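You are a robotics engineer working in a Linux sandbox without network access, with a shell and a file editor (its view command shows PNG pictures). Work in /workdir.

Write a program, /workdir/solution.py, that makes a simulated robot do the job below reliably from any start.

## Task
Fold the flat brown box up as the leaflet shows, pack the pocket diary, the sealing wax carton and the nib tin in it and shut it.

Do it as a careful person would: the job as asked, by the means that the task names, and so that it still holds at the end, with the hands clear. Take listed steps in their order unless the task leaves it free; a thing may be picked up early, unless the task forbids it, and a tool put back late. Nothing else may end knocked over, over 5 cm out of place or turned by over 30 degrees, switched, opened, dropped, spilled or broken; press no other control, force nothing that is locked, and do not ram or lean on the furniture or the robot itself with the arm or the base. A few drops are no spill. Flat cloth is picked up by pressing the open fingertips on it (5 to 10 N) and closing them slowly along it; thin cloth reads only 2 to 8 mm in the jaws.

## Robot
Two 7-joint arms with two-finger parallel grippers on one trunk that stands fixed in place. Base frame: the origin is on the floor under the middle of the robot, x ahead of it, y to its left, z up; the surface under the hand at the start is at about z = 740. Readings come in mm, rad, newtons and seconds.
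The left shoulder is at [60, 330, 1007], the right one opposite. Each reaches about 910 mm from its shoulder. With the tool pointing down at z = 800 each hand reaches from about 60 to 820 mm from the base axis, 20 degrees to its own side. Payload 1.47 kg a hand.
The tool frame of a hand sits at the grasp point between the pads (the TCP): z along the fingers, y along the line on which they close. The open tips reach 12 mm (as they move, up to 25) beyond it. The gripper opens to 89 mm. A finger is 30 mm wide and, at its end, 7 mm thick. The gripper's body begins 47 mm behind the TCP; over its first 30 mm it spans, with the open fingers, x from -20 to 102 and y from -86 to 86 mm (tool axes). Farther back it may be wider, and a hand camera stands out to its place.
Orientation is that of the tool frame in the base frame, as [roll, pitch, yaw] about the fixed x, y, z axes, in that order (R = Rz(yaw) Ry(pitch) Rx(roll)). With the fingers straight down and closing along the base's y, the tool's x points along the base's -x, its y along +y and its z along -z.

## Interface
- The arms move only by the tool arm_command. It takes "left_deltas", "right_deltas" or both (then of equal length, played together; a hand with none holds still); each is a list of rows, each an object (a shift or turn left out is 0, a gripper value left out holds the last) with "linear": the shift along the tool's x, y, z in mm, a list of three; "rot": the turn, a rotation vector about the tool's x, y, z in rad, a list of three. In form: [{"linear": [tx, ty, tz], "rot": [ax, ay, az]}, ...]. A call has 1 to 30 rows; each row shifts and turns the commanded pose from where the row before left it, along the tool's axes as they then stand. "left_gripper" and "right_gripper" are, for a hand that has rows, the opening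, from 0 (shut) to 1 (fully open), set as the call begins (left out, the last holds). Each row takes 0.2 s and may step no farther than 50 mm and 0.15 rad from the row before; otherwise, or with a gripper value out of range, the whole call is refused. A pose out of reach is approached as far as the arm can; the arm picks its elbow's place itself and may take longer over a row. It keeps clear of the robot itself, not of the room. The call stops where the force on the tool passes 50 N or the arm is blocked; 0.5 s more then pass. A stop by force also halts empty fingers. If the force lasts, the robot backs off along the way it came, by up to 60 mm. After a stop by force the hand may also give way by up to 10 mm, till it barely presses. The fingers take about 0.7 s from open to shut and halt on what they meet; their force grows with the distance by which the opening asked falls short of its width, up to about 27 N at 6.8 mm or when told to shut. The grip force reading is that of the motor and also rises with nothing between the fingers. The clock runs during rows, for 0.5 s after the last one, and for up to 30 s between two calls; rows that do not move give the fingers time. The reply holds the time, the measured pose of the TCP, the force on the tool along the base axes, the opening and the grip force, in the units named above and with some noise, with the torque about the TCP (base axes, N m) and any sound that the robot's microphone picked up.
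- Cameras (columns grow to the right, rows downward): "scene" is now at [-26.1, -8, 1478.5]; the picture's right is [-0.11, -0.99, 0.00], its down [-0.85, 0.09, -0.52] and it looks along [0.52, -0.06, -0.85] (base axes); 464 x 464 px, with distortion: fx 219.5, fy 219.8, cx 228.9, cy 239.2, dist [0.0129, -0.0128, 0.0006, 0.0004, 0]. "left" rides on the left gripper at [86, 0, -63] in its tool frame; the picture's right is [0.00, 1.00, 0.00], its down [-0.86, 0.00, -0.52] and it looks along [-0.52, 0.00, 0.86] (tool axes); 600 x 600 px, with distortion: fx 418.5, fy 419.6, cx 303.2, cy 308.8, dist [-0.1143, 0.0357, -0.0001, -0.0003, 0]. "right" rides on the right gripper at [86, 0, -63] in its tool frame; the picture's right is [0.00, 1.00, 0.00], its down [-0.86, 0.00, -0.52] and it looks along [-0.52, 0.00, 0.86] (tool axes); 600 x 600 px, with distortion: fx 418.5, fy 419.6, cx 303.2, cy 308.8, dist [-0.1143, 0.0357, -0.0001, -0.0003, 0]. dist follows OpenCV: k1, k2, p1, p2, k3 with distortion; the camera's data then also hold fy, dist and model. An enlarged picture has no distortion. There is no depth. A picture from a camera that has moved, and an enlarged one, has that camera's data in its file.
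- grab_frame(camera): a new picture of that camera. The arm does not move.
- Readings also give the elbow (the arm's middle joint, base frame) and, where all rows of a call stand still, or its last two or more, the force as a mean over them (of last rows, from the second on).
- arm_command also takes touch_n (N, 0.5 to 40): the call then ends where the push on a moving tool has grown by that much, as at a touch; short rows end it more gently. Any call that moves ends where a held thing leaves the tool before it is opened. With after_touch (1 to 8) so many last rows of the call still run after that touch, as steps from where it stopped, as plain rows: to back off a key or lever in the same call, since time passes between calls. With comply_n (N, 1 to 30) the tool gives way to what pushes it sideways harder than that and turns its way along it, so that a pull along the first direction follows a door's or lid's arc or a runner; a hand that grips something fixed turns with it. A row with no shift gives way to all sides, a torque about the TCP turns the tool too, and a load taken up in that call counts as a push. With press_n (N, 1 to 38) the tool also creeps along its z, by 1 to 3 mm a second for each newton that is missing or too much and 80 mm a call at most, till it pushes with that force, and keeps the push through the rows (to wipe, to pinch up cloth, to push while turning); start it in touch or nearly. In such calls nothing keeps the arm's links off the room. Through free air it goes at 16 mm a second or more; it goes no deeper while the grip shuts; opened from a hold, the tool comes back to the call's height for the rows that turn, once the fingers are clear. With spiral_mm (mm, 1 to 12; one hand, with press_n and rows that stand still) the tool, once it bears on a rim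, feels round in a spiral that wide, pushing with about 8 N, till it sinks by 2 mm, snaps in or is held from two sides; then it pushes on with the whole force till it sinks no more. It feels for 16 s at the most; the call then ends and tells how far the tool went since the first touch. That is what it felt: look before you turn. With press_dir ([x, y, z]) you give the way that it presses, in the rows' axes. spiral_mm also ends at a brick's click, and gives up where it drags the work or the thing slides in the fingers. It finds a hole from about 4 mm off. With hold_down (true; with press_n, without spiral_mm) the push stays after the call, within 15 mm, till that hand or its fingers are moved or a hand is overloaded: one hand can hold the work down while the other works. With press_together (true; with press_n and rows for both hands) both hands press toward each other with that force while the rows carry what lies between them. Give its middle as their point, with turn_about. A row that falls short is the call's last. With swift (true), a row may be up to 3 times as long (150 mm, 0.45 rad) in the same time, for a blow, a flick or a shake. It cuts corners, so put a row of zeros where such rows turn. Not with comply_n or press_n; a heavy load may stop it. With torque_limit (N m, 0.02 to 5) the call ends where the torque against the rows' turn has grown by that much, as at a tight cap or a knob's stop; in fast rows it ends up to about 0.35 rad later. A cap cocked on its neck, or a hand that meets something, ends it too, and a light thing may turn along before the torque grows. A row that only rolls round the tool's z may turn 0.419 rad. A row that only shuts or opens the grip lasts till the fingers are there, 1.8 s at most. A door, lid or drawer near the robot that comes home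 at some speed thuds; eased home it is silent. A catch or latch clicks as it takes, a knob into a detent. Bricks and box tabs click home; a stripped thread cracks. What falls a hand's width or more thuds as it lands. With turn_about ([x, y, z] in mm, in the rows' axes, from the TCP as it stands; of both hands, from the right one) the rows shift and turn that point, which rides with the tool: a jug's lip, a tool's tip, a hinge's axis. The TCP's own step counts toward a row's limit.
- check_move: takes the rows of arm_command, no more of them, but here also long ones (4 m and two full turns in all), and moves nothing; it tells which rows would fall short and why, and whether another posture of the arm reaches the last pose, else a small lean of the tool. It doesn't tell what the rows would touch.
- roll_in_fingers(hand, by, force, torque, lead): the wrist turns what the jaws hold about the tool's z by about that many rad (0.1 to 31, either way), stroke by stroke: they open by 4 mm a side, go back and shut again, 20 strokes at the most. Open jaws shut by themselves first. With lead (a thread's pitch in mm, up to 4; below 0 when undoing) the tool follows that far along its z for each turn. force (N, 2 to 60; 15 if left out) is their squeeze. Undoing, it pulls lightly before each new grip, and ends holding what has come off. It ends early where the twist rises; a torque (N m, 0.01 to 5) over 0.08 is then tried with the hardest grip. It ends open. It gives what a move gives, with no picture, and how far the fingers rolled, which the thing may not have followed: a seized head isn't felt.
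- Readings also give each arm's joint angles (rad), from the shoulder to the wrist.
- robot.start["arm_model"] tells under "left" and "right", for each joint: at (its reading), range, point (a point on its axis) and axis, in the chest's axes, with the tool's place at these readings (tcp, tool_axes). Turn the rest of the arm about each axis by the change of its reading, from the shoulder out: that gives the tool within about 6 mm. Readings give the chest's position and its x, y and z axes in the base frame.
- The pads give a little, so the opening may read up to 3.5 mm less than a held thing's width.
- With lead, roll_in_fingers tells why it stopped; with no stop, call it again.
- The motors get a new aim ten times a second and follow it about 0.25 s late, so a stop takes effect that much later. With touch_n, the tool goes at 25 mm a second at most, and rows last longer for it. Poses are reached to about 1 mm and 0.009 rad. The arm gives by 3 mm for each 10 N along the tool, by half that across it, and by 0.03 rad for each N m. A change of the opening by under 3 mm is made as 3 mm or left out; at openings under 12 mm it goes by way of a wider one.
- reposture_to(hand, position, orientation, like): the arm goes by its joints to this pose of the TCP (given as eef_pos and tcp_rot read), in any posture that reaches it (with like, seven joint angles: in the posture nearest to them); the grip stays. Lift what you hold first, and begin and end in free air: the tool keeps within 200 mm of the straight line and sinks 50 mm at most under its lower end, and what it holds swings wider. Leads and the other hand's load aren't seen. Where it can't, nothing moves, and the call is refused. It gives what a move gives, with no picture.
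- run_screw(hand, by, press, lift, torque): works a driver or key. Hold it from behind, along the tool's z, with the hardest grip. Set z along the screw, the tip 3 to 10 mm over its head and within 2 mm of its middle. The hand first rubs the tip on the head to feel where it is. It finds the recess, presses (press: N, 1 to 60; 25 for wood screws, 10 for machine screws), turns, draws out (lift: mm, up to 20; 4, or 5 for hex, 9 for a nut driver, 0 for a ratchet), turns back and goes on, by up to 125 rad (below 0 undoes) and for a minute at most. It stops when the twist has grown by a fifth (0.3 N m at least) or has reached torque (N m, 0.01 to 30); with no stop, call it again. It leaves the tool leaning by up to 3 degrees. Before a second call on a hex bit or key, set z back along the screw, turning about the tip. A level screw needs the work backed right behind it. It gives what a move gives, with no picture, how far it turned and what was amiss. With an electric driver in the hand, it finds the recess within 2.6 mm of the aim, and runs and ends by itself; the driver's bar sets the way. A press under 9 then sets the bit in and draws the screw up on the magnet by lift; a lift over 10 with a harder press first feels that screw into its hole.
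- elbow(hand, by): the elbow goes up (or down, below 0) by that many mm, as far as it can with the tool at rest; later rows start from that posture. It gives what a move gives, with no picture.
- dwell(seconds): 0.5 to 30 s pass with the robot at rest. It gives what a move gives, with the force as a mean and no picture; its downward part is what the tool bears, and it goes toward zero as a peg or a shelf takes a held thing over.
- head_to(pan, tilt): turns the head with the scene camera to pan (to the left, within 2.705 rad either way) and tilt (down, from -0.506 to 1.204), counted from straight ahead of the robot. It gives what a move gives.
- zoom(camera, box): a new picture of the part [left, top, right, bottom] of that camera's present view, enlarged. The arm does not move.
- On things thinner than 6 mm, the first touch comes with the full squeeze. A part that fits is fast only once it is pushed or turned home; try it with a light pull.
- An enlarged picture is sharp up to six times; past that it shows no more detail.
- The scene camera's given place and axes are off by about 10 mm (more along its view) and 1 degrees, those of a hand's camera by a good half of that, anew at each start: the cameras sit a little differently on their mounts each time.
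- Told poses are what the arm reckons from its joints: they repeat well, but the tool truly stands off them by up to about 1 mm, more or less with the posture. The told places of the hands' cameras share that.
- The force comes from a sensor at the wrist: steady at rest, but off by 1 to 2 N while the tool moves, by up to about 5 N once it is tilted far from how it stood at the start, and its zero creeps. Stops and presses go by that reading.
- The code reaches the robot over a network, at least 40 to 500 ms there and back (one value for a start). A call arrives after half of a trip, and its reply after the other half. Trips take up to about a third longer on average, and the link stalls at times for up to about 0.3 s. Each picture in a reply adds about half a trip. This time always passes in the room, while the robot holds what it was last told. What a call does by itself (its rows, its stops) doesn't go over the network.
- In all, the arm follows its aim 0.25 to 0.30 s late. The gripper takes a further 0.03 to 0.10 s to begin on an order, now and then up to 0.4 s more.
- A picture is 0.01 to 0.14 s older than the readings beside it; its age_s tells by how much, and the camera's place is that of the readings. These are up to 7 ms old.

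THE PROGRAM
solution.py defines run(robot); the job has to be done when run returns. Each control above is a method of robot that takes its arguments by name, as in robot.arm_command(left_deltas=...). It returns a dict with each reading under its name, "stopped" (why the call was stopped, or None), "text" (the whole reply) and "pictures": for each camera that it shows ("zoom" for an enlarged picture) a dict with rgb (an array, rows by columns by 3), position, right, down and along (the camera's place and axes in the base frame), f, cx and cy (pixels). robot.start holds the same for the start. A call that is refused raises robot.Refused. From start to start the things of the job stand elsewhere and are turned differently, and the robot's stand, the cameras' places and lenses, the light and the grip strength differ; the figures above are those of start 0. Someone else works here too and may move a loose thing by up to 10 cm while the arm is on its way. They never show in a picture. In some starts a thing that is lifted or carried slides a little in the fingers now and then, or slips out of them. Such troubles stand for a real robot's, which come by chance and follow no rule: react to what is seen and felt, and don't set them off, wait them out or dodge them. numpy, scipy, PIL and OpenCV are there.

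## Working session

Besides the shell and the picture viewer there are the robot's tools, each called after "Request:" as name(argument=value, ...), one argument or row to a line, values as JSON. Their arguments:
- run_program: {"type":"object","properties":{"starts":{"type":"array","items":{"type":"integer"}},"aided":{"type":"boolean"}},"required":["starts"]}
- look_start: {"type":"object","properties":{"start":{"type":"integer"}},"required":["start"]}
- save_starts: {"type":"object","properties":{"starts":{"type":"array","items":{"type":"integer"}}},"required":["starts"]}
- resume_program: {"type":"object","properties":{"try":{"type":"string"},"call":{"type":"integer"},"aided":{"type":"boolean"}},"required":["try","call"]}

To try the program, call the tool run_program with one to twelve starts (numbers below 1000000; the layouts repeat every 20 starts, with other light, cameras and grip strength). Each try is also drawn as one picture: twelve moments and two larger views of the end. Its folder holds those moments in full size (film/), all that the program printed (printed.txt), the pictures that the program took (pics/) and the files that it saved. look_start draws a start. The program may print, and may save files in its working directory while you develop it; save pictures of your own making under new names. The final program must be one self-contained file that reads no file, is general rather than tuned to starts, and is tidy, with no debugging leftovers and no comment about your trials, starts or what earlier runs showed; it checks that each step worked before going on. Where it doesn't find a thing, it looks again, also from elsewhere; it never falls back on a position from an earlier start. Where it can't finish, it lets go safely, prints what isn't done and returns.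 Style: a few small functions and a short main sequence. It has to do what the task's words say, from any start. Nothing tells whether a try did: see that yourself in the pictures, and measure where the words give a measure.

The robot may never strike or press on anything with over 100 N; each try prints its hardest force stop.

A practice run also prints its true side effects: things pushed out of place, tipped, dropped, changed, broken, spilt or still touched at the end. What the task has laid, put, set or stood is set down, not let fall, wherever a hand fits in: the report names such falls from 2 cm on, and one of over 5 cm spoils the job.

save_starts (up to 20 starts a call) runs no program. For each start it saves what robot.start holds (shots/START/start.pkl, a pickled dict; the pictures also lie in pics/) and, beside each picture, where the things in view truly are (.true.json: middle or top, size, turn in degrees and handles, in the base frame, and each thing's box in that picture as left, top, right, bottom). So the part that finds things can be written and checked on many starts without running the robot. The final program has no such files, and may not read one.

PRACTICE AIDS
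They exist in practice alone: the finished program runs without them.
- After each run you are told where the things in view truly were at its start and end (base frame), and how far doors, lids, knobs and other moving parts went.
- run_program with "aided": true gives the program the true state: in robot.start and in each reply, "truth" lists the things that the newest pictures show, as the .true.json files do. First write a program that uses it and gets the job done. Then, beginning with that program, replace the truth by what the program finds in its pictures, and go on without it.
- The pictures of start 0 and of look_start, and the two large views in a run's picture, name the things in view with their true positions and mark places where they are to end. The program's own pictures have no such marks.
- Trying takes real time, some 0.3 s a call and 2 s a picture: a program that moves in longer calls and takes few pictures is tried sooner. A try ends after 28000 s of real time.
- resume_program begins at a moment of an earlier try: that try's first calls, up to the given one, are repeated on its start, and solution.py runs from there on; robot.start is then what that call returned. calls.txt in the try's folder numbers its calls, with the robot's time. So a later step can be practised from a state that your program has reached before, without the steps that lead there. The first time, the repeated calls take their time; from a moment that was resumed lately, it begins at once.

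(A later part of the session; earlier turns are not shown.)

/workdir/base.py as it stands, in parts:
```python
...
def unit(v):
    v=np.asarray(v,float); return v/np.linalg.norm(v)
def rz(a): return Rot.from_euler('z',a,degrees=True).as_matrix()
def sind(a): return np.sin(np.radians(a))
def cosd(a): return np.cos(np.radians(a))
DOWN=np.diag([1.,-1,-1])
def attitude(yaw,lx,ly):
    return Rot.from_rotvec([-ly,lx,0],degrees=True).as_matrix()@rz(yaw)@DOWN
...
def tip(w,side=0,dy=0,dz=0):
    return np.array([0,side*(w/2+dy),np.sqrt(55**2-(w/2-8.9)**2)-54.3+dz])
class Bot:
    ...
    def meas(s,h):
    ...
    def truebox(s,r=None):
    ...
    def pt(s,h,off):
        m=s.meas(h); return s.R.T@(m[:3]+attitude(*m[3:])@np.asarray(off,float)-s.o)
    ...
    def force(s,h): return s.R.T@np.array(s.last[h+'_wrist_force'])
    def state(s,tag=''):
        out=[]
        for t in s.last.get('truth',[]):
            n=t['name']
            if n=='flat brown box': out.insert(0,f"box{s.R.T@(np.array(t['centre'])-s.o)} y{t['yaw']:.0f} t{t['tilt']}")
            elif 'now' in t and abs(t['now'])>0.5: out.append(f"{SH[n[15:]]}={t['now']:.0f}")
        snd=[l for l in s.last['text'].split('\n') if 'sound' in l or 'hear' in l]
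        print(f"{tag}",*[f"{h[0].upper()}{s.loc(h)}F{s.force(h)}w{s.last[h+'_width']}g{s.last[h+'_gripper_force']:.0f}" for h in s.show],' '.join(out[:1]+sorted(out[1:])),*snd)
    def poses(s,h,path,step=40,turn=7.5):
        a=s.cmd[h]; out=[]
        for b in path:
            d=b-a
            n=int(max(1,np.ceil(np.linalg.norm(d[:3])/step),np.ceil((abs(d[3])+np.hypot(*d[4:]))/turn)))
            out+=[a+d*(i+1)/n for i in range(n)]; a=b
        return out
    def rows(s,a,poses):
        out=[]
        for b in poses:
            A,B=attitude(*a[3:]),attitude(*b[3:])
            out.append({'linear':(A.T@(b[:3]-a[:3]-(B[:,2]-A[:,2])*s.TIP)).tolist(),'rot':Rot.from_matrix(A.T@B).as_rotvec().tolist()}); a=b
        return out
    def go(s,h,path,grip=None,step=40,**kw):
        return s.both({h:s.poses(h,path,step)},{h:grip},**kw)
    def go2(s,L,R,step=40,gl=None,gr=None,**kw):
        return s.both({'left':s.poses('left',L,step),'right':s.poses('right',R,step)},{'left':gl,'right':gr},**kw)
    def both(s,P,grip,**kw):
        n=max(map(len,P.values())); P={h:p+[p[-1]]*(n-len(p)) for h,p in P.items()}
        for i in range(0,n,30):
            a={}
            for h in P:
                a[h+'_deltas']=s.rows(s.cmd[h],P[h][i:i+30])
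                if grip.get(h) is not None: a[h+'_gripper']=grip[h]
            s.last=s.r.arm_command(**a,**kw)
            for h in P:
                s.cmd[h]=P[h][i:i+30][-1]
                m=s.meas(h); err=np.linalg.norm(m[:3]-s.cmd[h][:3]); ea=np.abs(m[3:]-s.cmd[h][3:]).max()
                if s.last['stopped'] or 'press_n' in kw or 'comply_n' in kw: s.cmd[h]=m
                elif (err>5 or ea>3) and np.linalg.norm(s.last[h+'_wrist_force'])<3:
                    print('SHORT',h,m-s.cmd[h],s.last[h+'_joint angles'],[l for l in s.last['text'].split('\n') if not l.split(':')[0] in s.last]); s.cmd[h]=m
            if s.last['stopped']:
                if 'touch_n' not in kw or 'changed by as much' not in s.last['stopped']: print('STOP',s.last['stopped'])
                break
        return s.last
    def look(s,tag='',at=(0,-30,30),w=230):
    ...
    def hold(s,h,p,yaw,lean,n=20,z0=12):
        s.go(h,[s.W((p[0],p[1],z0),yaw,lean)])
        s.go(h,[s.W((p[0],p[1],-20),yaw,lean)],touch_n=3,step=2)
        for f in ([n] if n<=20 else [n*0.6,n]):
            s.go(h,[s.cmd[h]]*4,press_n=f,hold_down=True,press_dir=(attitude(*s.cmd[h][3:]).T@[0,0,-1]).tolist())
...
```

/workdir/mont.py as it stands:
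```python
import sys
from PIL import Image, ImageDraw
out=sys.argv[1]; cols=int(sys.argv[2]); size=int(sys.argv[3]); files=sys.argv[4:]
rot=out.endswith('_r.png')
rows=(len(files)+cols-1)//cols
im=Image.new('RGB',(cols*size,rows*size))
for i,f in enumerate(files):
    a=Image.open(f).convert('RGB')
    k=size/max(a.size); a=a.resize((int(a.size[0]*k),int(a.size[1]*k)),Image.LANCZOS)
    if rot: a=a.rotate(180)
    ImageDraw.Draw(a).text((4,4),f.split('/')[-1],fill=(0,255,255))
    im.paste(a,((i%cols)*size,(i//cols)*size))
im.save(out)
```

Request:
run_program(
  starts=[0],
  aided=true,
)

```text
start 0: the program ran to its end; ended at 42 s after 26 calls; force stops 0; side effects: none; picture: runs/017_start0/film.png
truly, at the start (base frame, mm): flat brown box middle [409.0, -195.0, 741.0], turned 173.0 degrees; pocket diary middle [463.0, 251.0, 752.0], turned -21.0 degrees; flat brown box inside top [409.0, -197.0, 743.0], turned 173.0 degrees; sealing wax carton middle [436.0, 181.0, 752.0], turned -21.0 degrees; nib tin middle [411.0, 117.0, 752.0], turned -21.0 degrees; order tray middle [437.0, 184.0, 745.0], turned -21.0 degrees; green cloth middle [673.0, 250.0, 761.0], its own corners [[708.0, 166.0, 763.0], [581.0, 206.0, 743.0], [641.0, 226.0, 783.0], [766.0, 237.0, 741.0]], 30% lying open; flat brown box left side middle [522.0, -210.0, 741.0], turned to 0.0 degrees (shut 90.0, open 0.0); flat brown box front wall middle [424.0, -78.0, 741.0], turned to -0.0 degrees (shut 90.0, open 0.0); flat brown box right side middle [297.0, -181.0, 741.0], turned to 0.0 degrees (shut 90.0, open 0.0); flat brown box back wall middle [394.0, -313.0, 741.0], turned to -0.0 degrees (shut 90.0, open 0.0); flat brown box wall top middle [428.0, -53.0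, 741.0], turned to 0.0 degrees (shut 90.0, open 0.0); flat brown box left front ear middle [537.0, -90.0, 741.0], turned to -0.0 degrees (shut 90.0, open 0.0); flat brown box inner wall middle [431.0, -29.0, 741.0], turned to 0.0 degrees (shut 90.0, open 0.0); flat brown box left back ear middle [506.0, -326.0, 741.0], turned to 0.0 degrees (shut 90.0, open 0.0); flat brown box right front ear middle [313.0, -62.0, 741.0], turned to -0.0 degrees (shut 90.0, open 0.0)
truly, at the end (base frame, mm): flat brown box middle [419.0, -196.0, 742.0], turned 173.0 degrees; pocket diary middle [463.0, 251.0, 752.0], turned -21.0 degrees; flat brown box inside top [419.0, -198.0, 743.0], turned 173.0 degrees; sealing wax carton middle [436.0, 181.0, 752.0], turned -21.0 degrees; nib tin middle [411.0, 117.0, 752.0], turned -21.0 degrees; flat brown box right side middle [307.0, -183.0, 742.0], turned to 0.0 degrees (shut 90.0, open 0.0); flat brown box back wall middle [405.0, -314.0, 742.0], turned to 0.0 degrees (shut 90.0, open 0.0); flat brown box front wall middle [433.0, -79.0, 742.0], turned to 0.0 degrees (shut 90.0, open 0.0); flat brown box right back ear middle [293.0, -300.0, 742.0], turned to 0.0 degrees (shut 90.0, open 0.0); flat brown box right front ear middle [321.0, -63.0, 742.0], turned to 0.0 degrees (shut 90.0, open 0.0); flat brown box wall top middle [436.0, -54.0, 742.0], turned to -0.0 degrees (shut 90.0, open 0.0); flat brown box inner wall middle [439.0, -30.0, 742.0], turned to -0.0 degrees (shut 90.0, open 0.0); flat brown box lid middle [391.0, -426.0, 741.0], turned to -0.0 degrees (shut 90.0, open 0.0); flat brown box right lid wing middle [288.0, -416.0, 742.0], turned to 0.0 degrees (shut 90.0, open 0.0); flat brown box left lid wing middle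 [494.0, -441.0, 742.0], turned to 0.0 degrees (shut 90.0, open 0.0); leaflet middle [736.0, -281.0, 873.0], turned -82.0 degrees
truly, parts that move: flat brown box left side turns from 90 (shut) to 0 (open) degrees: 0 at the start, 0 to 0 on the way, 0 at the end; flat brown box front wall turns from 90 (shut) to 0 (open) degrees: -0 at the start, -0 to -0 on the way, 0 at the end; flat brown box right side turns from 90 (shut) to 0 (open) degrees: 0 at the start, 0 to 8.4 on the way, 0 at the end; flat brown box back wall turns from 90 (shut) to 0 (open) degrees: -0 at the start, -0 to -0 on the way, 0 at the end; flat brown box wall top turns from 90 (shut) to 0 (open) degrees: 0 at the start, 0 to 0 on the way, -0 at the end; flat brown box left front ear turns from 90 (shut) to 0 (open) degrees: -0 at the start, -0 to -0 on the way, 0 at the end; flat brown box inner wall turns from 90 (shut) to 0 (open) degrees: 0 at the start, 0 to 0 on the way, -0 at the end; flat brown box left back ear turns from 90 (shut) to 0 (open) degrees: 0 at the start, 0 to 0.1 on the way, 0.1 at the end
hold L[-125.3    0.4   92. ]F[-0.6 -0.1 -0.4]w44.8g0 R[15.3  0.2  8.4]F[-9.6 -4.9 29.1]w0.0g20 box[1.  0.1 1. ] y173 t0
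push L[-101.9   -1.     1.4]F[-11.7   2.7   3.9]w47.2g7 R[22.   0.9  8. ]F[-0.1 -2.9 27. ]w0.0g21 box[8.1 0.  1. ] y173 t0
a10 [-123.9   -0.9    6.6] L[-101.4   -1.     7.6]F[-9.7 -0.1 -2.6]w46.4g5 R[22.2  1.   8. ]F[ 0.2 -2.6 26.8]w0.0g21 box[9.1 0.1 1. ] y173 t0 Sn=8
a20 [-113.7    0.4   16.3] L[-91.2   0.5  17.6]F[-0.1 -0.1  0.1]w44.8g0 R[22.4  1.1  8. ]F[ 0.8 -2.6 27.5]w0.0g21 box[9.1 0.1 1. ] y173 t0
a30 [-112.5    0.4   21.4] L[-90.1   0.4  22.7]F[-0.3 -0.2 -0.1]w44.8g0 R[22.4  1.1  8. ]F[ 0.7 -2.6 27.4]w0.0g22 box[9.1 0.1 1. ] y173 t0
a40 [-109.7   -0.1   27.3] L[-87.2  -0.   28.7]F[-0.1 -0.2  0. ]w44.8g0 R[22.4  1.1  8. ]F[ 0.8 -2.5 27.5]w0.0g21 box[9.1 0.1 1. ] y173 t0
back L[-123.5    1.    20.6]F[0.1 0.  0.2]w44.8g0 R[22.4  1.2  8. ]F[ 0.8 -2.7 27.6]w0.0g21 box[9.1 0.1 1. ] y173 t0
push L[-102.6   -0.6    1.6]F[-4.4  0.6  2.7]w45.6g2 R[22.4  1.2  8. ]F[ 1.  -2.5 27.1]w0.0g21 box[9.1 0.1 1. ] y173 t0
x30 [-124.3   -0.5    5.2] L[-101.8   -0.6    6.3]F[-8.8  0.6 -1.9]w46.4g4 R[22.4  1.1  8. ]F[ 1.2 -2.6 27.1]w0.0g21 box[9.1 0.1 1. ] y173 t0 Sn=6
x22 [-108.3    0.6   15. ] L[-85.9   0.6  16.3]F[ 0.2  0.  -0.3]w44.8g0 R[23.7  1.2  8. ]F[ 1.8 -2.9 28.7]w0.0g21 box[11.   0.4  1. ] y173 t0
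x12 [-99.2  -0.2  22.3] L[-76.7  -0.2  23.6]F[-0.3  0.2 -0.1]w44.8g0 R[23.7  1.2  8. ]F[ 1.7 -3.  29. ]w0.0g21 box[11.   0.4  1. ] y173 t0
x2 [-89.2  -0.1  26.3] L[-66.7  -0.1  27.6]F[-0.3 -0.  -0.4]w44.8g0 R[23.7  1.2  8. ]F[ 1.8 -2.9 29. ]w0.0g21 box[11.   0.4  1. ] y173 t0
x-10 [-76.7   0.6  28.2] L[-54.2   0.6  29.5]F[ 0.3  0.3 -0.1]w44.8g0 R[23.7  1.2  8. ]F[ 1.7 -2.9 29.3]w0.0g21 box[11.   0.4  1. ] y173 t0
SHORT left [  0.9  -0.6 -15.2  -0.   -0.   -0.3] [1.599, 0.543, -0.552, 1.794, 0.25, 0.836, -0.74] []
back L[-79.   -0.5  76.1]F[ 0.3  0.1 -0.7]w44.8g0 R[23.7  1.2  8. ]F[ 1.7 -2.9 29. ]w0.0g21 box[11.   0.4  1. ] y173 t0
SHORT right [ -7.1  -0.3 -13.8  -0.    0.9   0.3] [0.75, 0.284, -0.522, 2.096, 0.295, 1.25, 0.185] []
```

```bash
cd /workdir && python3 - <<'E'
s=open('base.py').read()
s=s.replace("""print('SHORT',h,m-s.cmd[h],s.last[h+'_joint angles'],[l for l in s.last['text'].split('\\n') if not l.split(':')[0] in s.last]); s.cmd[h]=m""",
"""e1=m-s.cmd[h]; s.last=s.r.dwell(seconds=1); m=s.meas(h)
                    print('SHORT',h,e1,m-s.cmd[h],s.last[h+'_joint angles'])
                    if np.linalg.norm(m[:3]-s.cmd[h][:3])>4: s.cmd[h]=m""")
s+='''    def dir(s,h,v): return (attitude(*s.cmd[h][3:]).T@s.R@unit(v)).tolist()
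    def rel(s,h,d): return s.cmd[h]+np.r_[s.R@np.asarray(d,float),0,0,0]
'''
open('base.py','w').write(s)
E
cat > body.py <<'E'
def side(b,s,h,k,yaw,kyaw):
    W=b.W; w=60; Y=0; lean=(4*s,0)
    sd=int(np.sign(s*(rz(yaw)@DOWN)[0,1])); off=tip(w,sd)
    P=lambda x,z:W((s*x,Y,z),yaw,lean,off)
    b.go2(*([[W((-s*15,0,90),kyaw,(-25*s,0))],[P(146,90)]][::s]),**{'gl' if k=='left' else 'gr':0,'gl' if h=='left' else 'gr':w/88.8})
    b.hold(k,(-s*15,0),kyaw,(-25*s,0),30); b.look('hold')
    for rnd in (0,1):
        b.go(h,[P(143,10)])
        b.go(h,[P(143,-10)],touch_n=2,step=2); z0=b.pt(h,off)[2]-0.3
        x0=134.5-6*rnd
        b.go(h,[P(x0-6,z0)],step=6); b.state('push')
        if rnd==0:
            b.go(h,[b.cmd[h]]*5,press_n=18,press_dir=b.dir(h,(-s,0,0))); b.state('press')
            for a in (10,20,30,40):
                arc=lambda t:np.array([s*44*cosd(t),0,44*sind(t)])
                b.go(h,[b.rel(h,arc(t)-arc(a-10)) for t in (a-5,a)],press_n=18,press_dir=b.dir(h,(-s,0,0))); b.state(f'a{a} {b.pt(h,off)}')
            b.go(h,[P(x0+5,z0+28),P(143,20)]); b.state('back')
        else:
            hx=x0-44
            for x,z in ((28,6),(20,13),(12,20),(2,26),(-10,28)):
                b.go(h,[P(hx+x,z0+z)],step=5); b.state(f'x{x} {b.pt(h,off)}')
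            b.go(h,[P(hx+15,28),P(hx+15,90)]); b.look('back')
    b.cmd[k]=b.meas(k); b.go(k,[W((-s*15,0,90),kyaw,(-25*s,0))])
def run(robot):
    b=Bot(robot); b.truebox(); W=b.W
    b.go2([W((-60,150,200),270)],[W((60,-150,200),0)])
    side(b,-1,'left','right',270,0)
E
cat base.py body.py > solution.py
```

```text
(no output)
```

Request:
run_program(
  starts=[0],
  aided=true,
)

```text
start 0: the program ran to its end; ended at 48 s after 29 calls; force stops 0; side effects: none; picture: runs/018_start0/film.png
truly, at the start (base frame, mm): flat brown box middle [409.0, -195.0, 741.0], turned 173.0 degrees; pocket diary middle [463.0, 251.0, 752.0], turned -21.0 degrees; flat brown box inside top [409.0, -197.0, 743.0], turned 173.0 degrees; sealing wax carton middle [436.0, 181.0, 752.0], turned -21.0 degrees; nib tin middle [411.0, 117.0, 752.0], turned -21.0 degrees; order tray middle [437.0, 184.0, 745.0], turned -21.0 degrees; green cloth middle [673.0, 250.0, 761.0], its own corners [[708.0, 166.0, 763.0], [581.0, 206.0, 743.0], [641.0, 226.0, 783.0], [766.0, 237.0, 741.0]], 30% lying open; flat brown box left side middle [522.0, -210.0, 741.0], turned to 0.0 degrees (shut 90.0, open 0.0); flat brown box front wall middle [424.0, -78.0, 741.0], turned to -0.0 degrees (shut 90.0, open 0.0); flat brown box right side middle [297.0, -181.0, 741.0], turned to 0.0 degrees (shut 90.0, open 0.0); flat brown box back wall middle [394.0, -313.0, 741.0], turned to -0.0 degrees (shut 90.0, open 0.0); flat brown box wall top middle [428.0, -53.0, 741.0], turned to 0.0 degrees (shut 90.0, open 0.0); flat brown box left front ear middle [537.0, -90.0, 741.0], turned to -0.0 degrees (shut 90.0, open 0.0); flat brown box inner wall middle [431.0, -29.0, 741.0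], turned to 0.0 degrees (shut 90.0, open 0.0); flat brown box left back ear middle [506.0, -326.0, 741.0], turned to 0.0 degrees (shut 90.0, open 0.0); flat brown box right front ear middle [313.0, -62.0, 741.0], turned to -0.0 degrees (shut 90.0, open 0.0)
truly, at the end (base frame, mm): flat brown box middle [422.0, -196.0, 742.0], turned 173.0 degrees; pocket diary middle [463.0, 251.0, 752.0], turned -21.0 degrees; flat brown box inside top [422.0, -198.0, 743.0], turned 173.0 degrees; sealing wax carton middle [436.0, 181.0, 752.0], turned -21.0 degrees; nib tin middle [411.0, 117.0, 752.0], turned -21.0 degrees; flat brown box right side middle [310.0, -182.0, 742.0], turned to 0.0 degrees (shut 90.0, open 0.0); flat brown box right back ear middle [296.0, -299.0, 742.0], turned to 0.0 degrees (shut 90.0, open 0.0); flat brown box right front ear middle [325.0, -63.0, 742.0], turned to 0.0 degrees (shut 90.0, open 0.0); flat brown box back wall middle [408.0, -314.0, 742.0], turned to 0.0 degrees (shut 90.0, open 0.0); flat brown box front wall middle [437.0, -79.0, 742.0], turned to 0.1 degrees (shut 90.0, open 0.0); flat brown box wall top middle [440.0, -54.0, 742.0], turned to -0.0 degrees (shut 90.0, open 0.0); flat brown box inner wall middle [443.0, -30.0, 742.0], turned to -0.0 degrees (shut 90.0, open 0.0); flat brown box right lid wing middle [290.0, -416.0, 742.0], turned to 0.0 degrees (shut 90.0, open 0.0); flat brown box lid middle [394.0, -426.0, 742.0], turned to -0.0 degrees (shut 90.0, open 0.0); flat brown box left lid wing middle [496.0, -441.0, 742.0], turned to 0.0 degrees (shut 90.0, open 0.0); leaflet middle [736.0, -281.0, 873.0], turned -82.0 degrees
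truly, parts that move: flat brown box left side turns from 90 (shut) to 0 (open) degrees: 0 at the start, 0 to 0 on the way, 0 at the end; flat brown box front wall turns from 90 (shut) to 0 (open) degrees: -0 at the start, -0 to 0.1 on the way, 0.1 at the end; flat brown box right side turns from 90 (shut) to 0 (open) degrees: 0 at the start, 0 to 14.2 on the way, 0 at the end; flat brown box back wall turns from 90 (shut) to 0 (open) degrees: -0 at the start, -0 to -0 on the way, 0 at the end; flat brown box wall top turns from 90 (shut) to 0 (open) degrees: 0 at the start, 0 to 0 on the way, -0 at the end; flat brown box left front ear turns from 90 (shut) to 0 (open) degrees: -0 at the start, -0 to 0.1 on the way, 0.1 at the end; flat brown box inner wall turns from 90 (shut) to 0 (open) degrees: 0 at the start, 0 to 0 on the way, -0 at the end; flat brown box left back ear turns from 90 (shut) to 0 (open) degrees: 0 at the start, 0 to 0.1 on the way, 0.1 at the end
hold L[-116.8    0.4   88.8]F[-0.3  0.2 -0.5]w60.0g0 R[15.2 -0.3  8.4]F[-9.6 -5.2 29.3]w0.0g20 box[1.  0.1 1. ] y173 t0
push L[-101.8   -0.6   -1.4]F[-5.3  0.7  1.7]w60.8g3 R[16.6  0.3  8.4]F[-7.4 -4.4 28.1]w0.0g21 box[2.  0.3 1. ] y173 t0
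press L[-93.8  -1.9  -2.3]F[-13.5   3.1   4.7]w62.8g8 R[22.6  1.   8.1]F[ 0.7 -2.7 29.1]w0.0g21 box[9.1 0.1 1. ] y173 t0
a10 [-120.7   -1.4    3.9] L[-90.6  -1.5   2. ]F[-12.2   1.   -1.6]w62.0g6 R[24.4  1.2  8. ]F[ 3.  -2.6 28.2]w0.0g21 box[12.   0.5  1. ] y173 t0 Sn=5
a20 [-118.7   -1.2   10.1] L[-88.6  -1.4   8.1]F[-15.3   1.2  -2.2]w62.4g7 R[25.   1.3  7.8]F[ 3.4 -2.8 29.6]w0.0g22 box[12.   0.5  1. ] y173 t0 Sn=14
a30 [-101.3    0.4   21.8] L[-71.1   0.4  20.5]F[0.3 0.3 0. ]w60.0g0 R[26.1  1.2  8. ]F[ 5.3 -2.5 28.7]w0.0g21 box[15.   0.9  1. ] y173 t0
a40 [-85.4  -0.6  28.8] L[-55.3  -0.6  27.5]F[-0.   0.3 -0.2]w60.0g0 R[26.1  1.2  8. ]F[ 5.  -2.6 29.4]w0.0g21 box[15.   0.9  1. ] y173 t0
back L[-112.7    0.    18.3]F[-0.2 -0.2  0. ]w60.0g0 R[26.1  1.2  8. ]F[ 5.2 -2.5 29.3]w0.0g21 box[15.   0.9  1. ] y173 t0
push L[-92.1   0.1  -0.7]F[ 0.1 -0.2 -0.2]w60.0g0 R[26.   1.3  8. ]F[ 4.6 -2.3 29.7]w0.0g21 box[15.   0.9  1. ] y173 t0
x28 [-112.7    0.5    6.2] L[-82.5   0.5   4.8]F[-0.3 -0.  -0.4]w60.0g0 R[26.   1.3  8. ]F[ 4.8 -2.5 29.1]w0.0g21 box[15.   0.9  1. ] y173 t0
x20 [-104.1    0.7   13.1] L[-73.9   0.8  11.7]F[ 0.   0.  -0.4]w60.0g0 R[25.9  1.3  8. ]F[ 4.6 -2.4 29.3]w0.0g20 box[15.   0.9  1. ] y173 t0
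x12 [-96.5  -0.1  19.7] L[-66.3  -0.1  18.3]F[ 0.1  0.4 -0.5]w60.0g0 R[25.9  1.3  8. ]F[ 4.7 -2.4 29.4]w0.0g21 box[15.   0.9  1. ] y173 t0
x2 [-85.7   0.   26.3] L[-55.5   0.1  24.9]F[-0.1 -0.1 -0.5]w60.0g0 R[25.9  1.3  8. ]F[ 4.4 -2.5 29.7]w0.0g21 box[15.   0.9  1. ] y173 t0
x-10 [-74.5   0.3  28.2] L[-44.3   0.3  26.8]F[-0.3 -0.  -0.5]w60.0g0 R[25.9  1.4  8. ]F[ 4.5 -2.4 29.3]w0.0g21 box[15.   0.9  1. ] y173 t0
SHORT left [ -0.1   0.  -31.   -0.1  -0.2  -0.4] [  0.2  -0.1 -30.8  -0.1  -0.2  -0.4] [1.524, 0.592, -0.501, 1.752, 0.283, 0.841, -0.784]
back L[-69.1  -0.1  57.8]F[ 0.1  0.5 -0.2]w60.0g0 R[25.8  1.4  8. ]F[ 4.4 -2.4 29.4]w0.0g21 box[15.   0.9  1. ] y173 t0
SHORT right [ -8.    0.2 -14.9   0.1   1.5   0.2] [ -8.4   0.4 -14.7   0.1   1.5   0.3] [0.747, 0.293, -0.518, 2.093, 0.3, 1.258, 0.178]
```

```bash
cd /workdir && ls runs/018_start0/film && python3 mont.py pics/m.png 2 700 runs/018_start0/film/04*.png runs/018_start0/film/11*.png && tail -12 runs/018_start0/calls.txt | cut -c1-250
```

```text
00_0s.png
01_6s.png
02_12s.png
03_12s.png
04_18s.png
05_24s.png
06_29s.png
07_35s.png
08_41s.png
09_41s.png
10_46s.png
11_48s.png
18 31.4 s arm_command
19 33.1 s arm_command
20 34.5 s arm_command
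21 36.0 s arm_command
22 37.5 s arm_command
23 39.1 s arm_command
24 40.5 s arm_command
25 42.1 s arm_command
26 44.0 s dwell
27 44.3 s zoom
28 46.1 s arm_command
29 48.0 s dwell
```

View /workdir/pics/m.png

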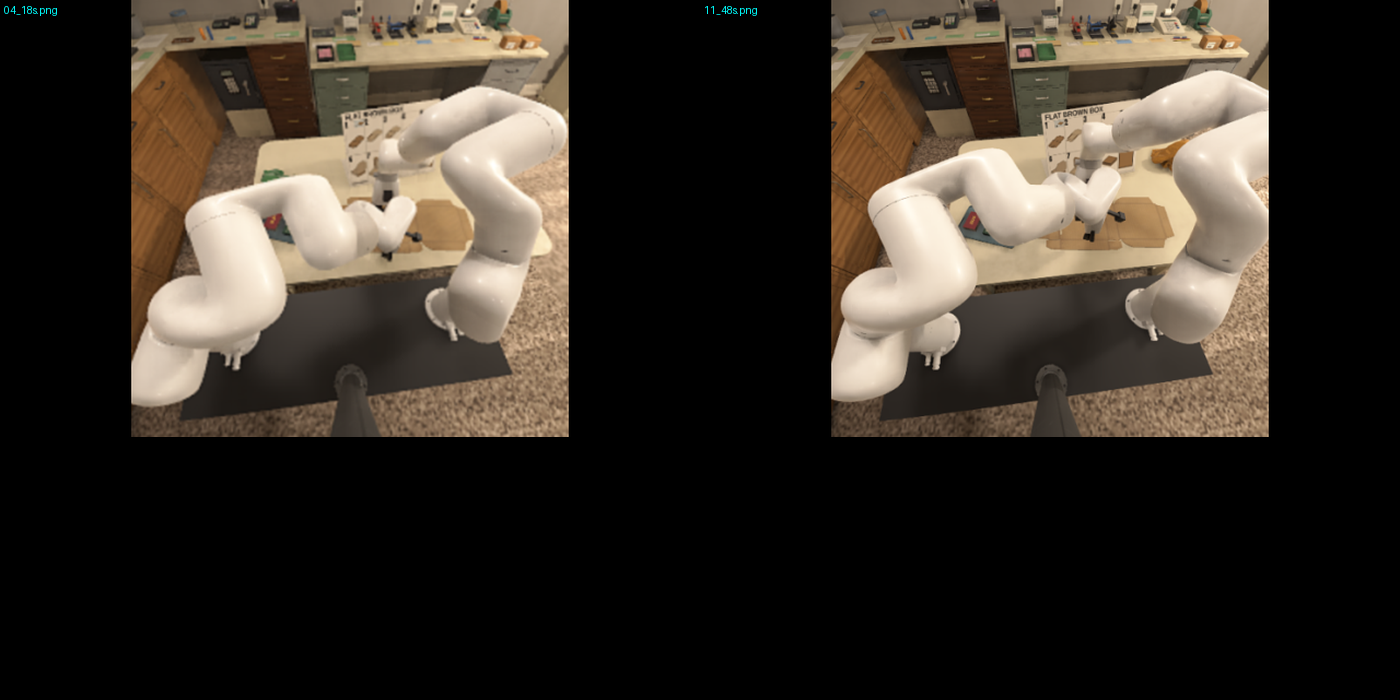

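```bash
cd /workdir && python3 - <<'E'
s=open('base.py').read()
s=s.replace("""e1=m-s.cmd[h]; s.last=s.r.dwell(seconds=1); m=s.meas(h)
                    print('SHORT',h,e1,m-s.cmd[h],s.last[h+'_joint angles'])
                    if np.linalg.norm(m[:3]-s.cmd[h][:3])>4: s.cmd[h]=m""",
"""print('SHORT',h,m-s.cmd[h],s.last[h+'_joint angles'],s.r.check_move(**{h+'_deltas':s.rows(m,[s.cmd[h]])})['text'][:300]); s.cmd[h]=m""")
s+='''    def off(s,h,p,z=60):
        s.cmd[h]=s.meas(h); s.go(h,[s.rel(h,(0,0,z))])
'''
open('base.py','w').write(s)
E
cat > body.py <<'E'
YAW={'left':270,'right':90}
def precrease(b,s,top=40):
    W=b.W; h,k=('right','left')[::s]; yaw=YAW[h]
    w=60; Y=-30; lean=(4*s,0)
    sd=int(np.sign(s*(rz(yaw)@DOWN)[0,1])); off=tip(w,sd)
    P=lambda x,z:W((s*x,Y,z),yaw,lean,off)
    b.both({k:b.poses(k,[W((-s*103,Y,70),YAW[k],(-5*s,0))]),h:b.poses(h,[P(146,70)])},{k:0,h:w/88.8})
    b.hold(k,(-s*103,Y),YAW[k],(-5*s,0),22,z0=25); b.look('hold')
    b.go(h,[P(146,8)])
    b.go(h,[P(146,-10)],touch_n=2,step=2); z0=b.pt(h,off)[2]-0.3
    x=127
    b.go(h,[P(x,z0)],step=6); b.state('push')
    x-=np.clip(8-s*b.force(h)[0],-5,5)*0.8
    b.go(h,[P(x,z0)],step=6); b.state('push')
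    r=x+91.5
    arc=lambda t:P(r*cosd(t)-91.5,z0+r*sind(t))
    a0=0
    for a in (5,15,25,top):
        b.go(h,[arc(t) for t in np.arange(a0,a+.1,2.5)[1:]]); b.state(f'a{a}'); a0=a
    b.go(h,[arc(t) for t in np.arange(top,top-20.1,-2.5)[1:]]); b.state('down')
    b.go(h,[b.rel(h,(s*25,0,0))],step=8); b.look('free')
    b.go(h,[b.rel(h,(s*15,0,30))])
    b.cmd[k]=b.meas(k); b.go(k,[b.rel(k,(0,0,16))],step=1.5); b.state('let go')
    b.go(k,[b.rel(k,(0,0,50))]); b.look('end')
def run(robot):
    b=Bot(robot); b.truebox(); W=b.W
    b.go2([W((-100,100,200),270)],[W((100,-100,200),90)])
    precrease(b,1)
    b.truebox()
    precrease(b,-1)
E
cat base.py body.py > solution.py
```

```text
(no output)
```

Request:
run_program(
  starts=[0],
  aided=true,
)

```text
start 0: the program ran to its end; ended at 73 s after 46 calls; force stops 0; side effects: none; picture: runs/019_start0/film.png
truly, at the start (base frame, mm): flat brown box middle [409.0, -195.0, 741.0], turned 173.0 degrees; pocket diary middle [463.0, 251.0, 752.0], turned -21.0 degrees; flat brown box inside top [409.0, -197.0, 743.0], turned 173.0 degrees; sealing wax carton middle [436.0, 181.0, 752.0], turned -21.0 degrees; nib tin middle [411.0, 117.0, 752.0], turned -21.0 degrees; order tray middle [437.0, 184.0, 745.0], turned -21.0 degrees; green cloth middle [673.0, 250.0, 761.0], its own corners [[708.0, 166.0, 763.0], [581.0, 206.0, 743.0], [641.0, 226.0, 783.0], [766.0, 237.0, 741.0]], 30% lying open; flat brown box left side middle [522.0, -210.0, 741.0], turned to 0.0 degrees (shut 90.0, open 0.0); flat brown box front wall middle [424.0, -78.0, 741.0], turned to -0.0 degrees (shut 90.0, open 0.0); flat brown box right side middle [297.0, -181.0, 741.0], turned to 0.0 degrees (shut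 90.0, open 0.0); flat brown box back wall middle [394.0, -313.0, 741.0], turned to -0.0 degrees (shut 90.0, open 0.0); flat brown box wall top middle [428.0, -53.0, 741.0], turned to 0.0 degrees (shut 90.0, open 0.0); flat brown box left front ear middle [537.0, -90.0, 741.0], turned to -0.0 degrees (shut 90.0, open 0.0); flat brown box inner wall middle [431.0, -29.0, 741.0], turned to 0.0 degrees (shut 90.0, open 0.0); flat brown box left back ear middle [506.0, -326.0, 741.0], turned to 0.0 degrees (shut 90.0, open 0.0); flat brown box right front ear middle [313.0, -62.0, 741.0], turned to -0.0 degrees (shut 90.0, open 0.0)
truly, at the end (base frame, mm): flat brown box middle [411.0, -196.0, 742.0], turned 173.0 degrees; pocket diary middle [463.0, 251.0, 752.0], turned -21.0 degrees; flat brown box inside top [411.0, -197.0, 743.0], turned 173.0 degrees; sealing wax carton middle [436.0, 181.0, 752.0], turned -21.0 degrees; nib tin middle [411.0, 117.0, 752.0], turned -21.0 degrees; flat brown box left side middle [523.0, -210.0, 741.0], turned to -0.0 degrees (shut 90.0, open 0.0); flat brown box right back ear middle [284.0, -298.0, 745.0], turned to 0.5 degrees (shut 90.0, open 0.0); flat brown box left back ear middle [508.0, -327.0, 742.0], turned to 0.6 degrees (shut 90.0, open 0.0); flat brown box back wall middle [396.0, -313.0, 742.0], turned to -0.0 degrees (shut 90.0, open 0.0); flat brown box left front ear middle [538.0, -91.0, 742.0], turned to 0.1 degrees (shut 90.0, open 0.0); flat brown box front wall middle [426.0, -78.0, 742.0], turned to 0.7 degrees (shut 90.0, open 0.0); flat brown box wall top middle [429.0, -54.0, 742.0], turned to -0.0 degrees (shut 90.0, open 0.0); flat brown box right lid wing middle [279.0, -415.0, 742.0], turned to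 1.4 degrees (shut 90.0, open 0.0); flat brown box left lid wing middle [484.0, -441.0, 742.0], turned to 0.8 degrees (shut 90.0, open 0.0); leaflet middle [736.0, -281.0, 873.0], turned -82.0 degrees; flat brown box inner wall middle [432.0, -30.0, 742.0], turned to -0.0 degrees (shut 90.0, open 0.0)
truly, parts that move: flat brown box left side turns from 90 (shut) to 0 (open) degrees: 0 at the start, 0 to 12.3 on the way, -0 at the end; flat brown box front wall turns from 90 (shut) to 0 (open) degrees: -0 at the start, -0 to 2.8 on the way, 0.7 at the end; flat brown box right side turns from 90 (shut) to 0 (open) degrees: 0 at the start, 0 to 38.1 on the way, 8.3 at the end; flat brown box back wall turns from 90 (shut) to 0 (open) degrees: -0 at the start, -0 to 11.7 on the way, -0 at the end; flat brown box wall top turns from 90 (shut) to 0 (open) degrees: 0 at the start, 0 to 0 on the way, -0 at the end; flat brown box left front ear turns from 90 (shut) to 0 (open) degrees: -0 at the start, -0 to 0.1 on the way, 0.1 at the end; flat brown box inner wall turns from 90 (shut) to 0 (open) degrees: 0 at the start, 0 to 0 on the way, -0 at the end; flat brown box left back ear turns from 90 (shut) to 0 (open) degrees: 0 at the start, 0 to 0.6 on the way, 0.6 at the end
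1  -0.5] [1.614, 0.709, -0.504, 1.752, 0.36, 0.738, -0.74] every row is in reach
let go L[-104.1  -29.6    5.4]F[-0.3 -0.5  1.5]w0.0g21 R[126.  -30.1 103.8]F[ 0.2 -0.1 -0.2]w60.0g0 box[ 0.1 -1.   1. ] y173 t0 Ebn=1 F=1 Sf=1 Sn=8 Wn=1
end L[-103.7  -29.5   55.1]F[-0.1  0.1 -0.6]w0.0g22 R[126.  -30.  103.8]F[ 0.1 -0.2 -0.3]w60.0g0 box[0. 0. 2.] y173 t0 Ebn=1 F=1 Sf=1 Sn=11 Wn=1
hold L[-116.2  -30.2   68.4]F[-0.   0.2 -0.6]w60.0g0 R[104.1 -29.7   2. ]F[-8.5 -1.9 22. ]w0.0g21 box[1.  0.1 1. ] y173 t0 Ebn=1 F=1 Sn=11 Wn=1
push L[-99.9 -30.6  -1.3]F[-3.6  0.6  1.4]w60.8g2 R[105.6 -29.4   2.3]F[-6.2 -1.3 22.1]w0.0g21 box[3.  0.4 1. ] y173 t0 Ebn=1 F=1 Sn=12 Wn=1
push L[-97.9 -30.5  -1.3]F[-6.2  0.5  1.7]w61.2g3 R[107.5 -29.4   2.6]F[-3.2 -0.8 20.7]w0.0g21 box[ 4.1 -0.5  1. ] y173 t0 Ebn=1 F=1 Sn=12 Wn=1
a5 L[-95.4 -30.4  16.1]F[-4.4  0.  -0.3]w60.8g2 R[107.8 -29.4   2.5]F[-3.3 -0.6 22.5]w0.0g22 box[ 5.1 -0.4  6. ] y173 t3 B=1 Ebn=1 F=1 Sf=3 Sn=19 Wn=1
a15 L[-87.8 -30.2  53.4]F[-2.8  0.7 -0.8]w60.4g2 R[107.9 -29.4   2.5]F[-3.1 -0.6 22.4]w0.0g21 box[ 7.1 -0.1 21. ] y173 t12 B=4 Ebn=1 F=2 Sf=12 Sn=21 Wf=1 Wn=1
a25 L[-87.7 -30.2  53.4]F[-2.9  0.7 -0.7]w60.4g1 R[108.  -29.4   2.5]F[-3.1 -0.6 22.4]w0.0g21 box[ 7.1 -0.1 21. ] y173 t12 B=4 Ebn=1 F=2 Sf=12 Sn=21 Wf=1 Wn=1
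a40 L[-87.7 -30.2  53.4]F[-2.8  0.9 -0.8]w60.4g1 R[108.  -29.4   2.5]F[-3.1 -0.5 22.4]w0.0g21 box[ 7.1 -0.1 21. ] y173 t12 B=4 Ebf=1 Ebn=1 F=2 Sf=12 Sn=21 Wf=1 Wn=1
down L[-121.5  -29.5   -2.7]F[-0.9  5.7 14.2]w62.4g6 R[108.  -29.4   2.5]F[-2.8 -0.8 22.2]w0.0g21 box[ 5.1 -0.4  1. ] y173 t0 Ebf=1 F=1 Sn=14 Wf=1 Wn=1
free L[-140.7  -31.    -3.7]F[5.9 0.5 9.7]w62.0g4 R[108.  -29.4   2.5]F[-3.1 -0.7 22.5]w0.0g21 box[ 5.1 -0.4  1. ] y173 t0 Ebf=1 F=1 Wf=1 Wn=1
SHORT left [-41.1   5.3 -82.7  -0.    0.    0.1] [1.676, 0.592, -0.459, 1.869, 0.286, 0.721, -0.621] left hand would fall short: row 1 (row 1: the arm would meet the other arm; short by 16.0 mm and 0.0 rad; no clear posture reaches the last pose from here; it does with the tool turned by [-0.035, -0.262, 0.0] rad about the base axes)
SHORT right [ -4.1  -0.4 -11.2  -0.1   0.4  -0. ] [0.935, 0.476, -0.757, 2.178, 0.525, 0.763, -1.634] every row is in reach
let go L[-161.5  -30.    19.4]F[-0.2 -0.1 -0.2]w60.0g0 R[104.  -30.3   7.3]F[ 0.1 -0.1 -0.3]w0.0g22 box[ 2.1 -0.7  2. ] y173 t0 Ebf=1 F=1 Sn=8 Wf=1 Wn=1
end L[-161.5  -29.9   19.4]F[-0.4 -0.1  0. ]w60.0g0 R[102.6 -30.2  57. ]F[ 0.1  0.1 -0.8]w0.0g22 box[ 2.1 -0.7  2. ] y173 t0 Ebf=1 F=1 Sn=8 Wf=1 Wn=1
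```

```bash
cd /workdir && cut -c1-330 runs/019_start0/printed.txt | head -32; python3 mont.py pics/m.png 4 450 runs/019_start0/film/0[2-9]*.png
```

```text
hold L[-103.1  -31.2    2.4]F[-5.3  7.1 21.9]w0.0g21 R[116.1 -29.4  69. ]F[ 0.1 -0.2 -0.3]w60.0g0 box[ 1.2 -1.9  1. ] y173 t0
push L[-102.9  -31.9    2.3]F[-4.9  6.1 21.6]w0.0g21 R[104.2 -29.7   0.8]F[11.3  0.  -0.3]w62.0g6 box[ 1.4 -2.9  3. ] y173 t1 Sn=1
push L[-103.2  -32.     2.3]F[-5.1  5.9 21.5]w0.0g21 R[104.2 -30.    0.5]F[ 7.8  0.2 -0.5]w61.2g4 box[ 1.4 -2.9  2. ] y173 t0
a5 L[-103.2  -32.1    2.4]F[-5.   5.9 21.4]w0.0g21 R[102.9 -30.1  19.9]F[ 7.9  0.4 -0.5]w61.6g4 box[ 1.4 -2.9 10. ] y173 t5 B=2 F=1 Sf=2 Sn=5
a15 L[-103.2  -32.1    2.4]F[-5.2  5.9 21.4]w0.0g22 R[ 96.  -29.9  57.1]F[ 6.9 -0.1 -0.1]w61.2g4 box[-1.7 -2.2 24. ] y173 t14 B=4 F=2 Sf=4 Sn=14 Wn=1
a25 L[-103.2  -32.2    2.5]F[-5.2  6.  21.7]w0.0g21 R[ 82.6 -29.7  93.4]F[ 6.4 -0.1  0.8]w61.2g4 box[-6.7 -2.9 39. ] y173 t24 B=7 F=2 Sf=4 Sn=24 Wn=2
a40 L[-103.3  -32.2    2.6]F[-5.3  5.4 21.5]w0.0g20 R[ 51.3 -29.7 143. ]F[ 5.8 -0.8  2.1]w61.2g4 box[-18.8  -2.4  59. ] y173 t39 B=12 F=2 Sf=6 Sn=38 Wn=3
down L[-103.1  -32.3    2.4]F[-5.1  5.3 21.3]w0.0g21 R[ 89.8 -30.2  76.4]F[ 5.7 -0.6  1.2]w61.2g3 box[-3.7 -2.5 32. ] y173 t19 B=4 Ebn=1 F=3 Sf=4 Sn=19 Wn=3
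free L[-103.1  -32.3    2.4]F[-4.8  5.3 21.2]w0.0g21 R[111.2 -30.3  73.4]F[-0.1 -0.2 -0.1]w60.0g0 box[ 1.4 -2.9  9. ] y173 t4 B=1 Ebn=1 F=1 Sf=1 Sn=4 Wn=2
SHORT left [ -0.7   2.8 -13.   -0.   -0.1  -0.5] [1.614, 0.709, -0.504, 1.752, 0.36, 0.738, -0.74] every row is in reach
let go L[-104.1  -29.6    5.4]F[-0.3 -0.5  1.5]w0.0g21 R[126.  -30.1 103.8]F[ 0.2 -0.1 -0.2]w60.0g0 box[ 0.1 -1.   1. ] y173 t0 Ebn=1 F=1 Sf=1 Sn=8 Wn=1
end L[-103.7  -29.5   55.1]F[-0.1  0.1 -0.6]w0.0g22 R[126.  -30.  103.8]F[ 0.1 -0.2 -0.3]w60.0g0 box[0. 0. 2.] y173 t0 Ebn=1 F=1 Sf=1 Sn=11 Wn=1
hold L[-116.2  -30.2   68.4]F[-0.   0.2 -0.6]w60.0g0 R[104.1 -29.7   2. ]F[-8.5 -1.9 22. ]w0.0g21 box[1.  0.1 1. ] y173 t0 Ebn=1 F=1 Sn=11 Wn=1
push L[-99.9 -30.6  -1.3]F[-3.6  0.6  1.4]w60.8g2 R[105.6 -29.4   2.3]F[-6.2 -1.3 22.1]w0.0g21 box[3.  0.4 1. ] y173 t0 Ebn=1 F=1 Sn=12 Wn=1
push L[-97.9 -30.5  -1.3]F[-6.2  0.5  1.7]w61.2g3 R[107.5 -29.4   2.6]F[-3.2 -0.8 20.7]w0.0g21 box[ 4.1 -0.5  1. ] y173 t0 Ebn=1 F=1 Sn=12 Wn=1
a5 L[-95.4 -30.4  16.1]F[-4.4  0.  -0.3]w60.8g2 R[107.8 -29.4   2.5]F[-3.3 -0.6 22.5]w0.0g22 box[ 5.1 -0.4  6. ] y173 t3 B=1 Ebn=1 F=1 Sf=3 Sn=19 Wn=1
a15 L[-87.8 -30.2  53.4]F[-2.8  0.7 -0.8]w60.4g2 R[107.9 -29.4   2.5]F[-3.1 -0.6 22.4]w0.0g21 box[ 7.1 -0.1 21. ] y173 t12 B=4 Ebn=1 F=2 Sf=12 Sn=21 Wf=1 Wn=1
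a25 L[-87.7 -30.2  53.4]F[-2.9  0.7 -0.7]w60.4g1 R[108.  -29.4   2.5]F[-3.1 -0.6 22.4]w0.0g21 box[ 7.1 -0.1 21. ] y173 t12 B=4 Ebn=1 F=2 Sf=12 Sn=21 Wf=1 Wn=1
a40 L[-87.7 -30.2  53.4]F[-2.8  0.9 -0.8]w60.4g1 R[108.  -29.4   2.5]F[-3.1 -0.5 22.4]w0.0g21 box[ 7.1 -0.1 21. ] y173 t12 B=4 Ebf=1 Ebn=1 F=2 Sf=12 Sn=21 Wf=1 Wn=1
down L[-121.5  -29.5   -2.7]F[-0.9  5.7 14.2]w62.4g6 R[108.  -29.4   2.5]F[-2.8 -0.8 22.2]w0.0g21 box[ 5.1 -0.4  1. ] y173 t0 Ebf=1 F=1 Sn=14 Wf=1 Wn=1
free L[-140.7  -31.    -3.7]F[5.9 0.5 9.7]w62.0g4 R[108.  -29.4   2.5]F[-3.1 -0.7 22.5]w0.0g21 box[ 5.1 -0.4  1. ] y173 t0 Ebf=1 F=1 Wf=1 Wn=1
SHORT left [-41.1   5.3 -82.7  -0.    0.    0.1] [1.676, 0.592, -0.459, 1.869, 0.286, 0.721, -0.621] left hand would fall short: row 1 (row 1: the arm would meet the other arm; short by 16.0 mm and 0.0 rad; no clear posture reaches the last pose from here; it does with the tool turned by [-0.035, -0.262, 0.0] rad about the base 
SHORT right [ -4.1  -0.4 -11.2  -0.1   0.4  -0. ] [0.935, 0.476, -0.757, 2.178, 0.525, 0.763, -1.634] every row is in reach
let go L[-161.5  -30.    19.4]F[-0.2 -0.1 -0.2]w60.0g0 R[104.  -30.3   7.3]F[ 0.1 -0.1 -0.3]w0.0g22 box[ 2.1 -0.7  2. ] y173 t0 Ebf=1 F=1 Sn=8 Wf=1 Wn=1
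end L[-161.5  -29.9   19.4]F[-0.4 -0.1  0. ]w60.0g0 R[102.6 -30.2  57. ]F[ 0.1  0.1 -0.8]w0.0g22 box[ 2.1 -0.7  2. ] y173 t0 Ebf=1 F=1 Sn=8 Wf=1 Wn=1
```

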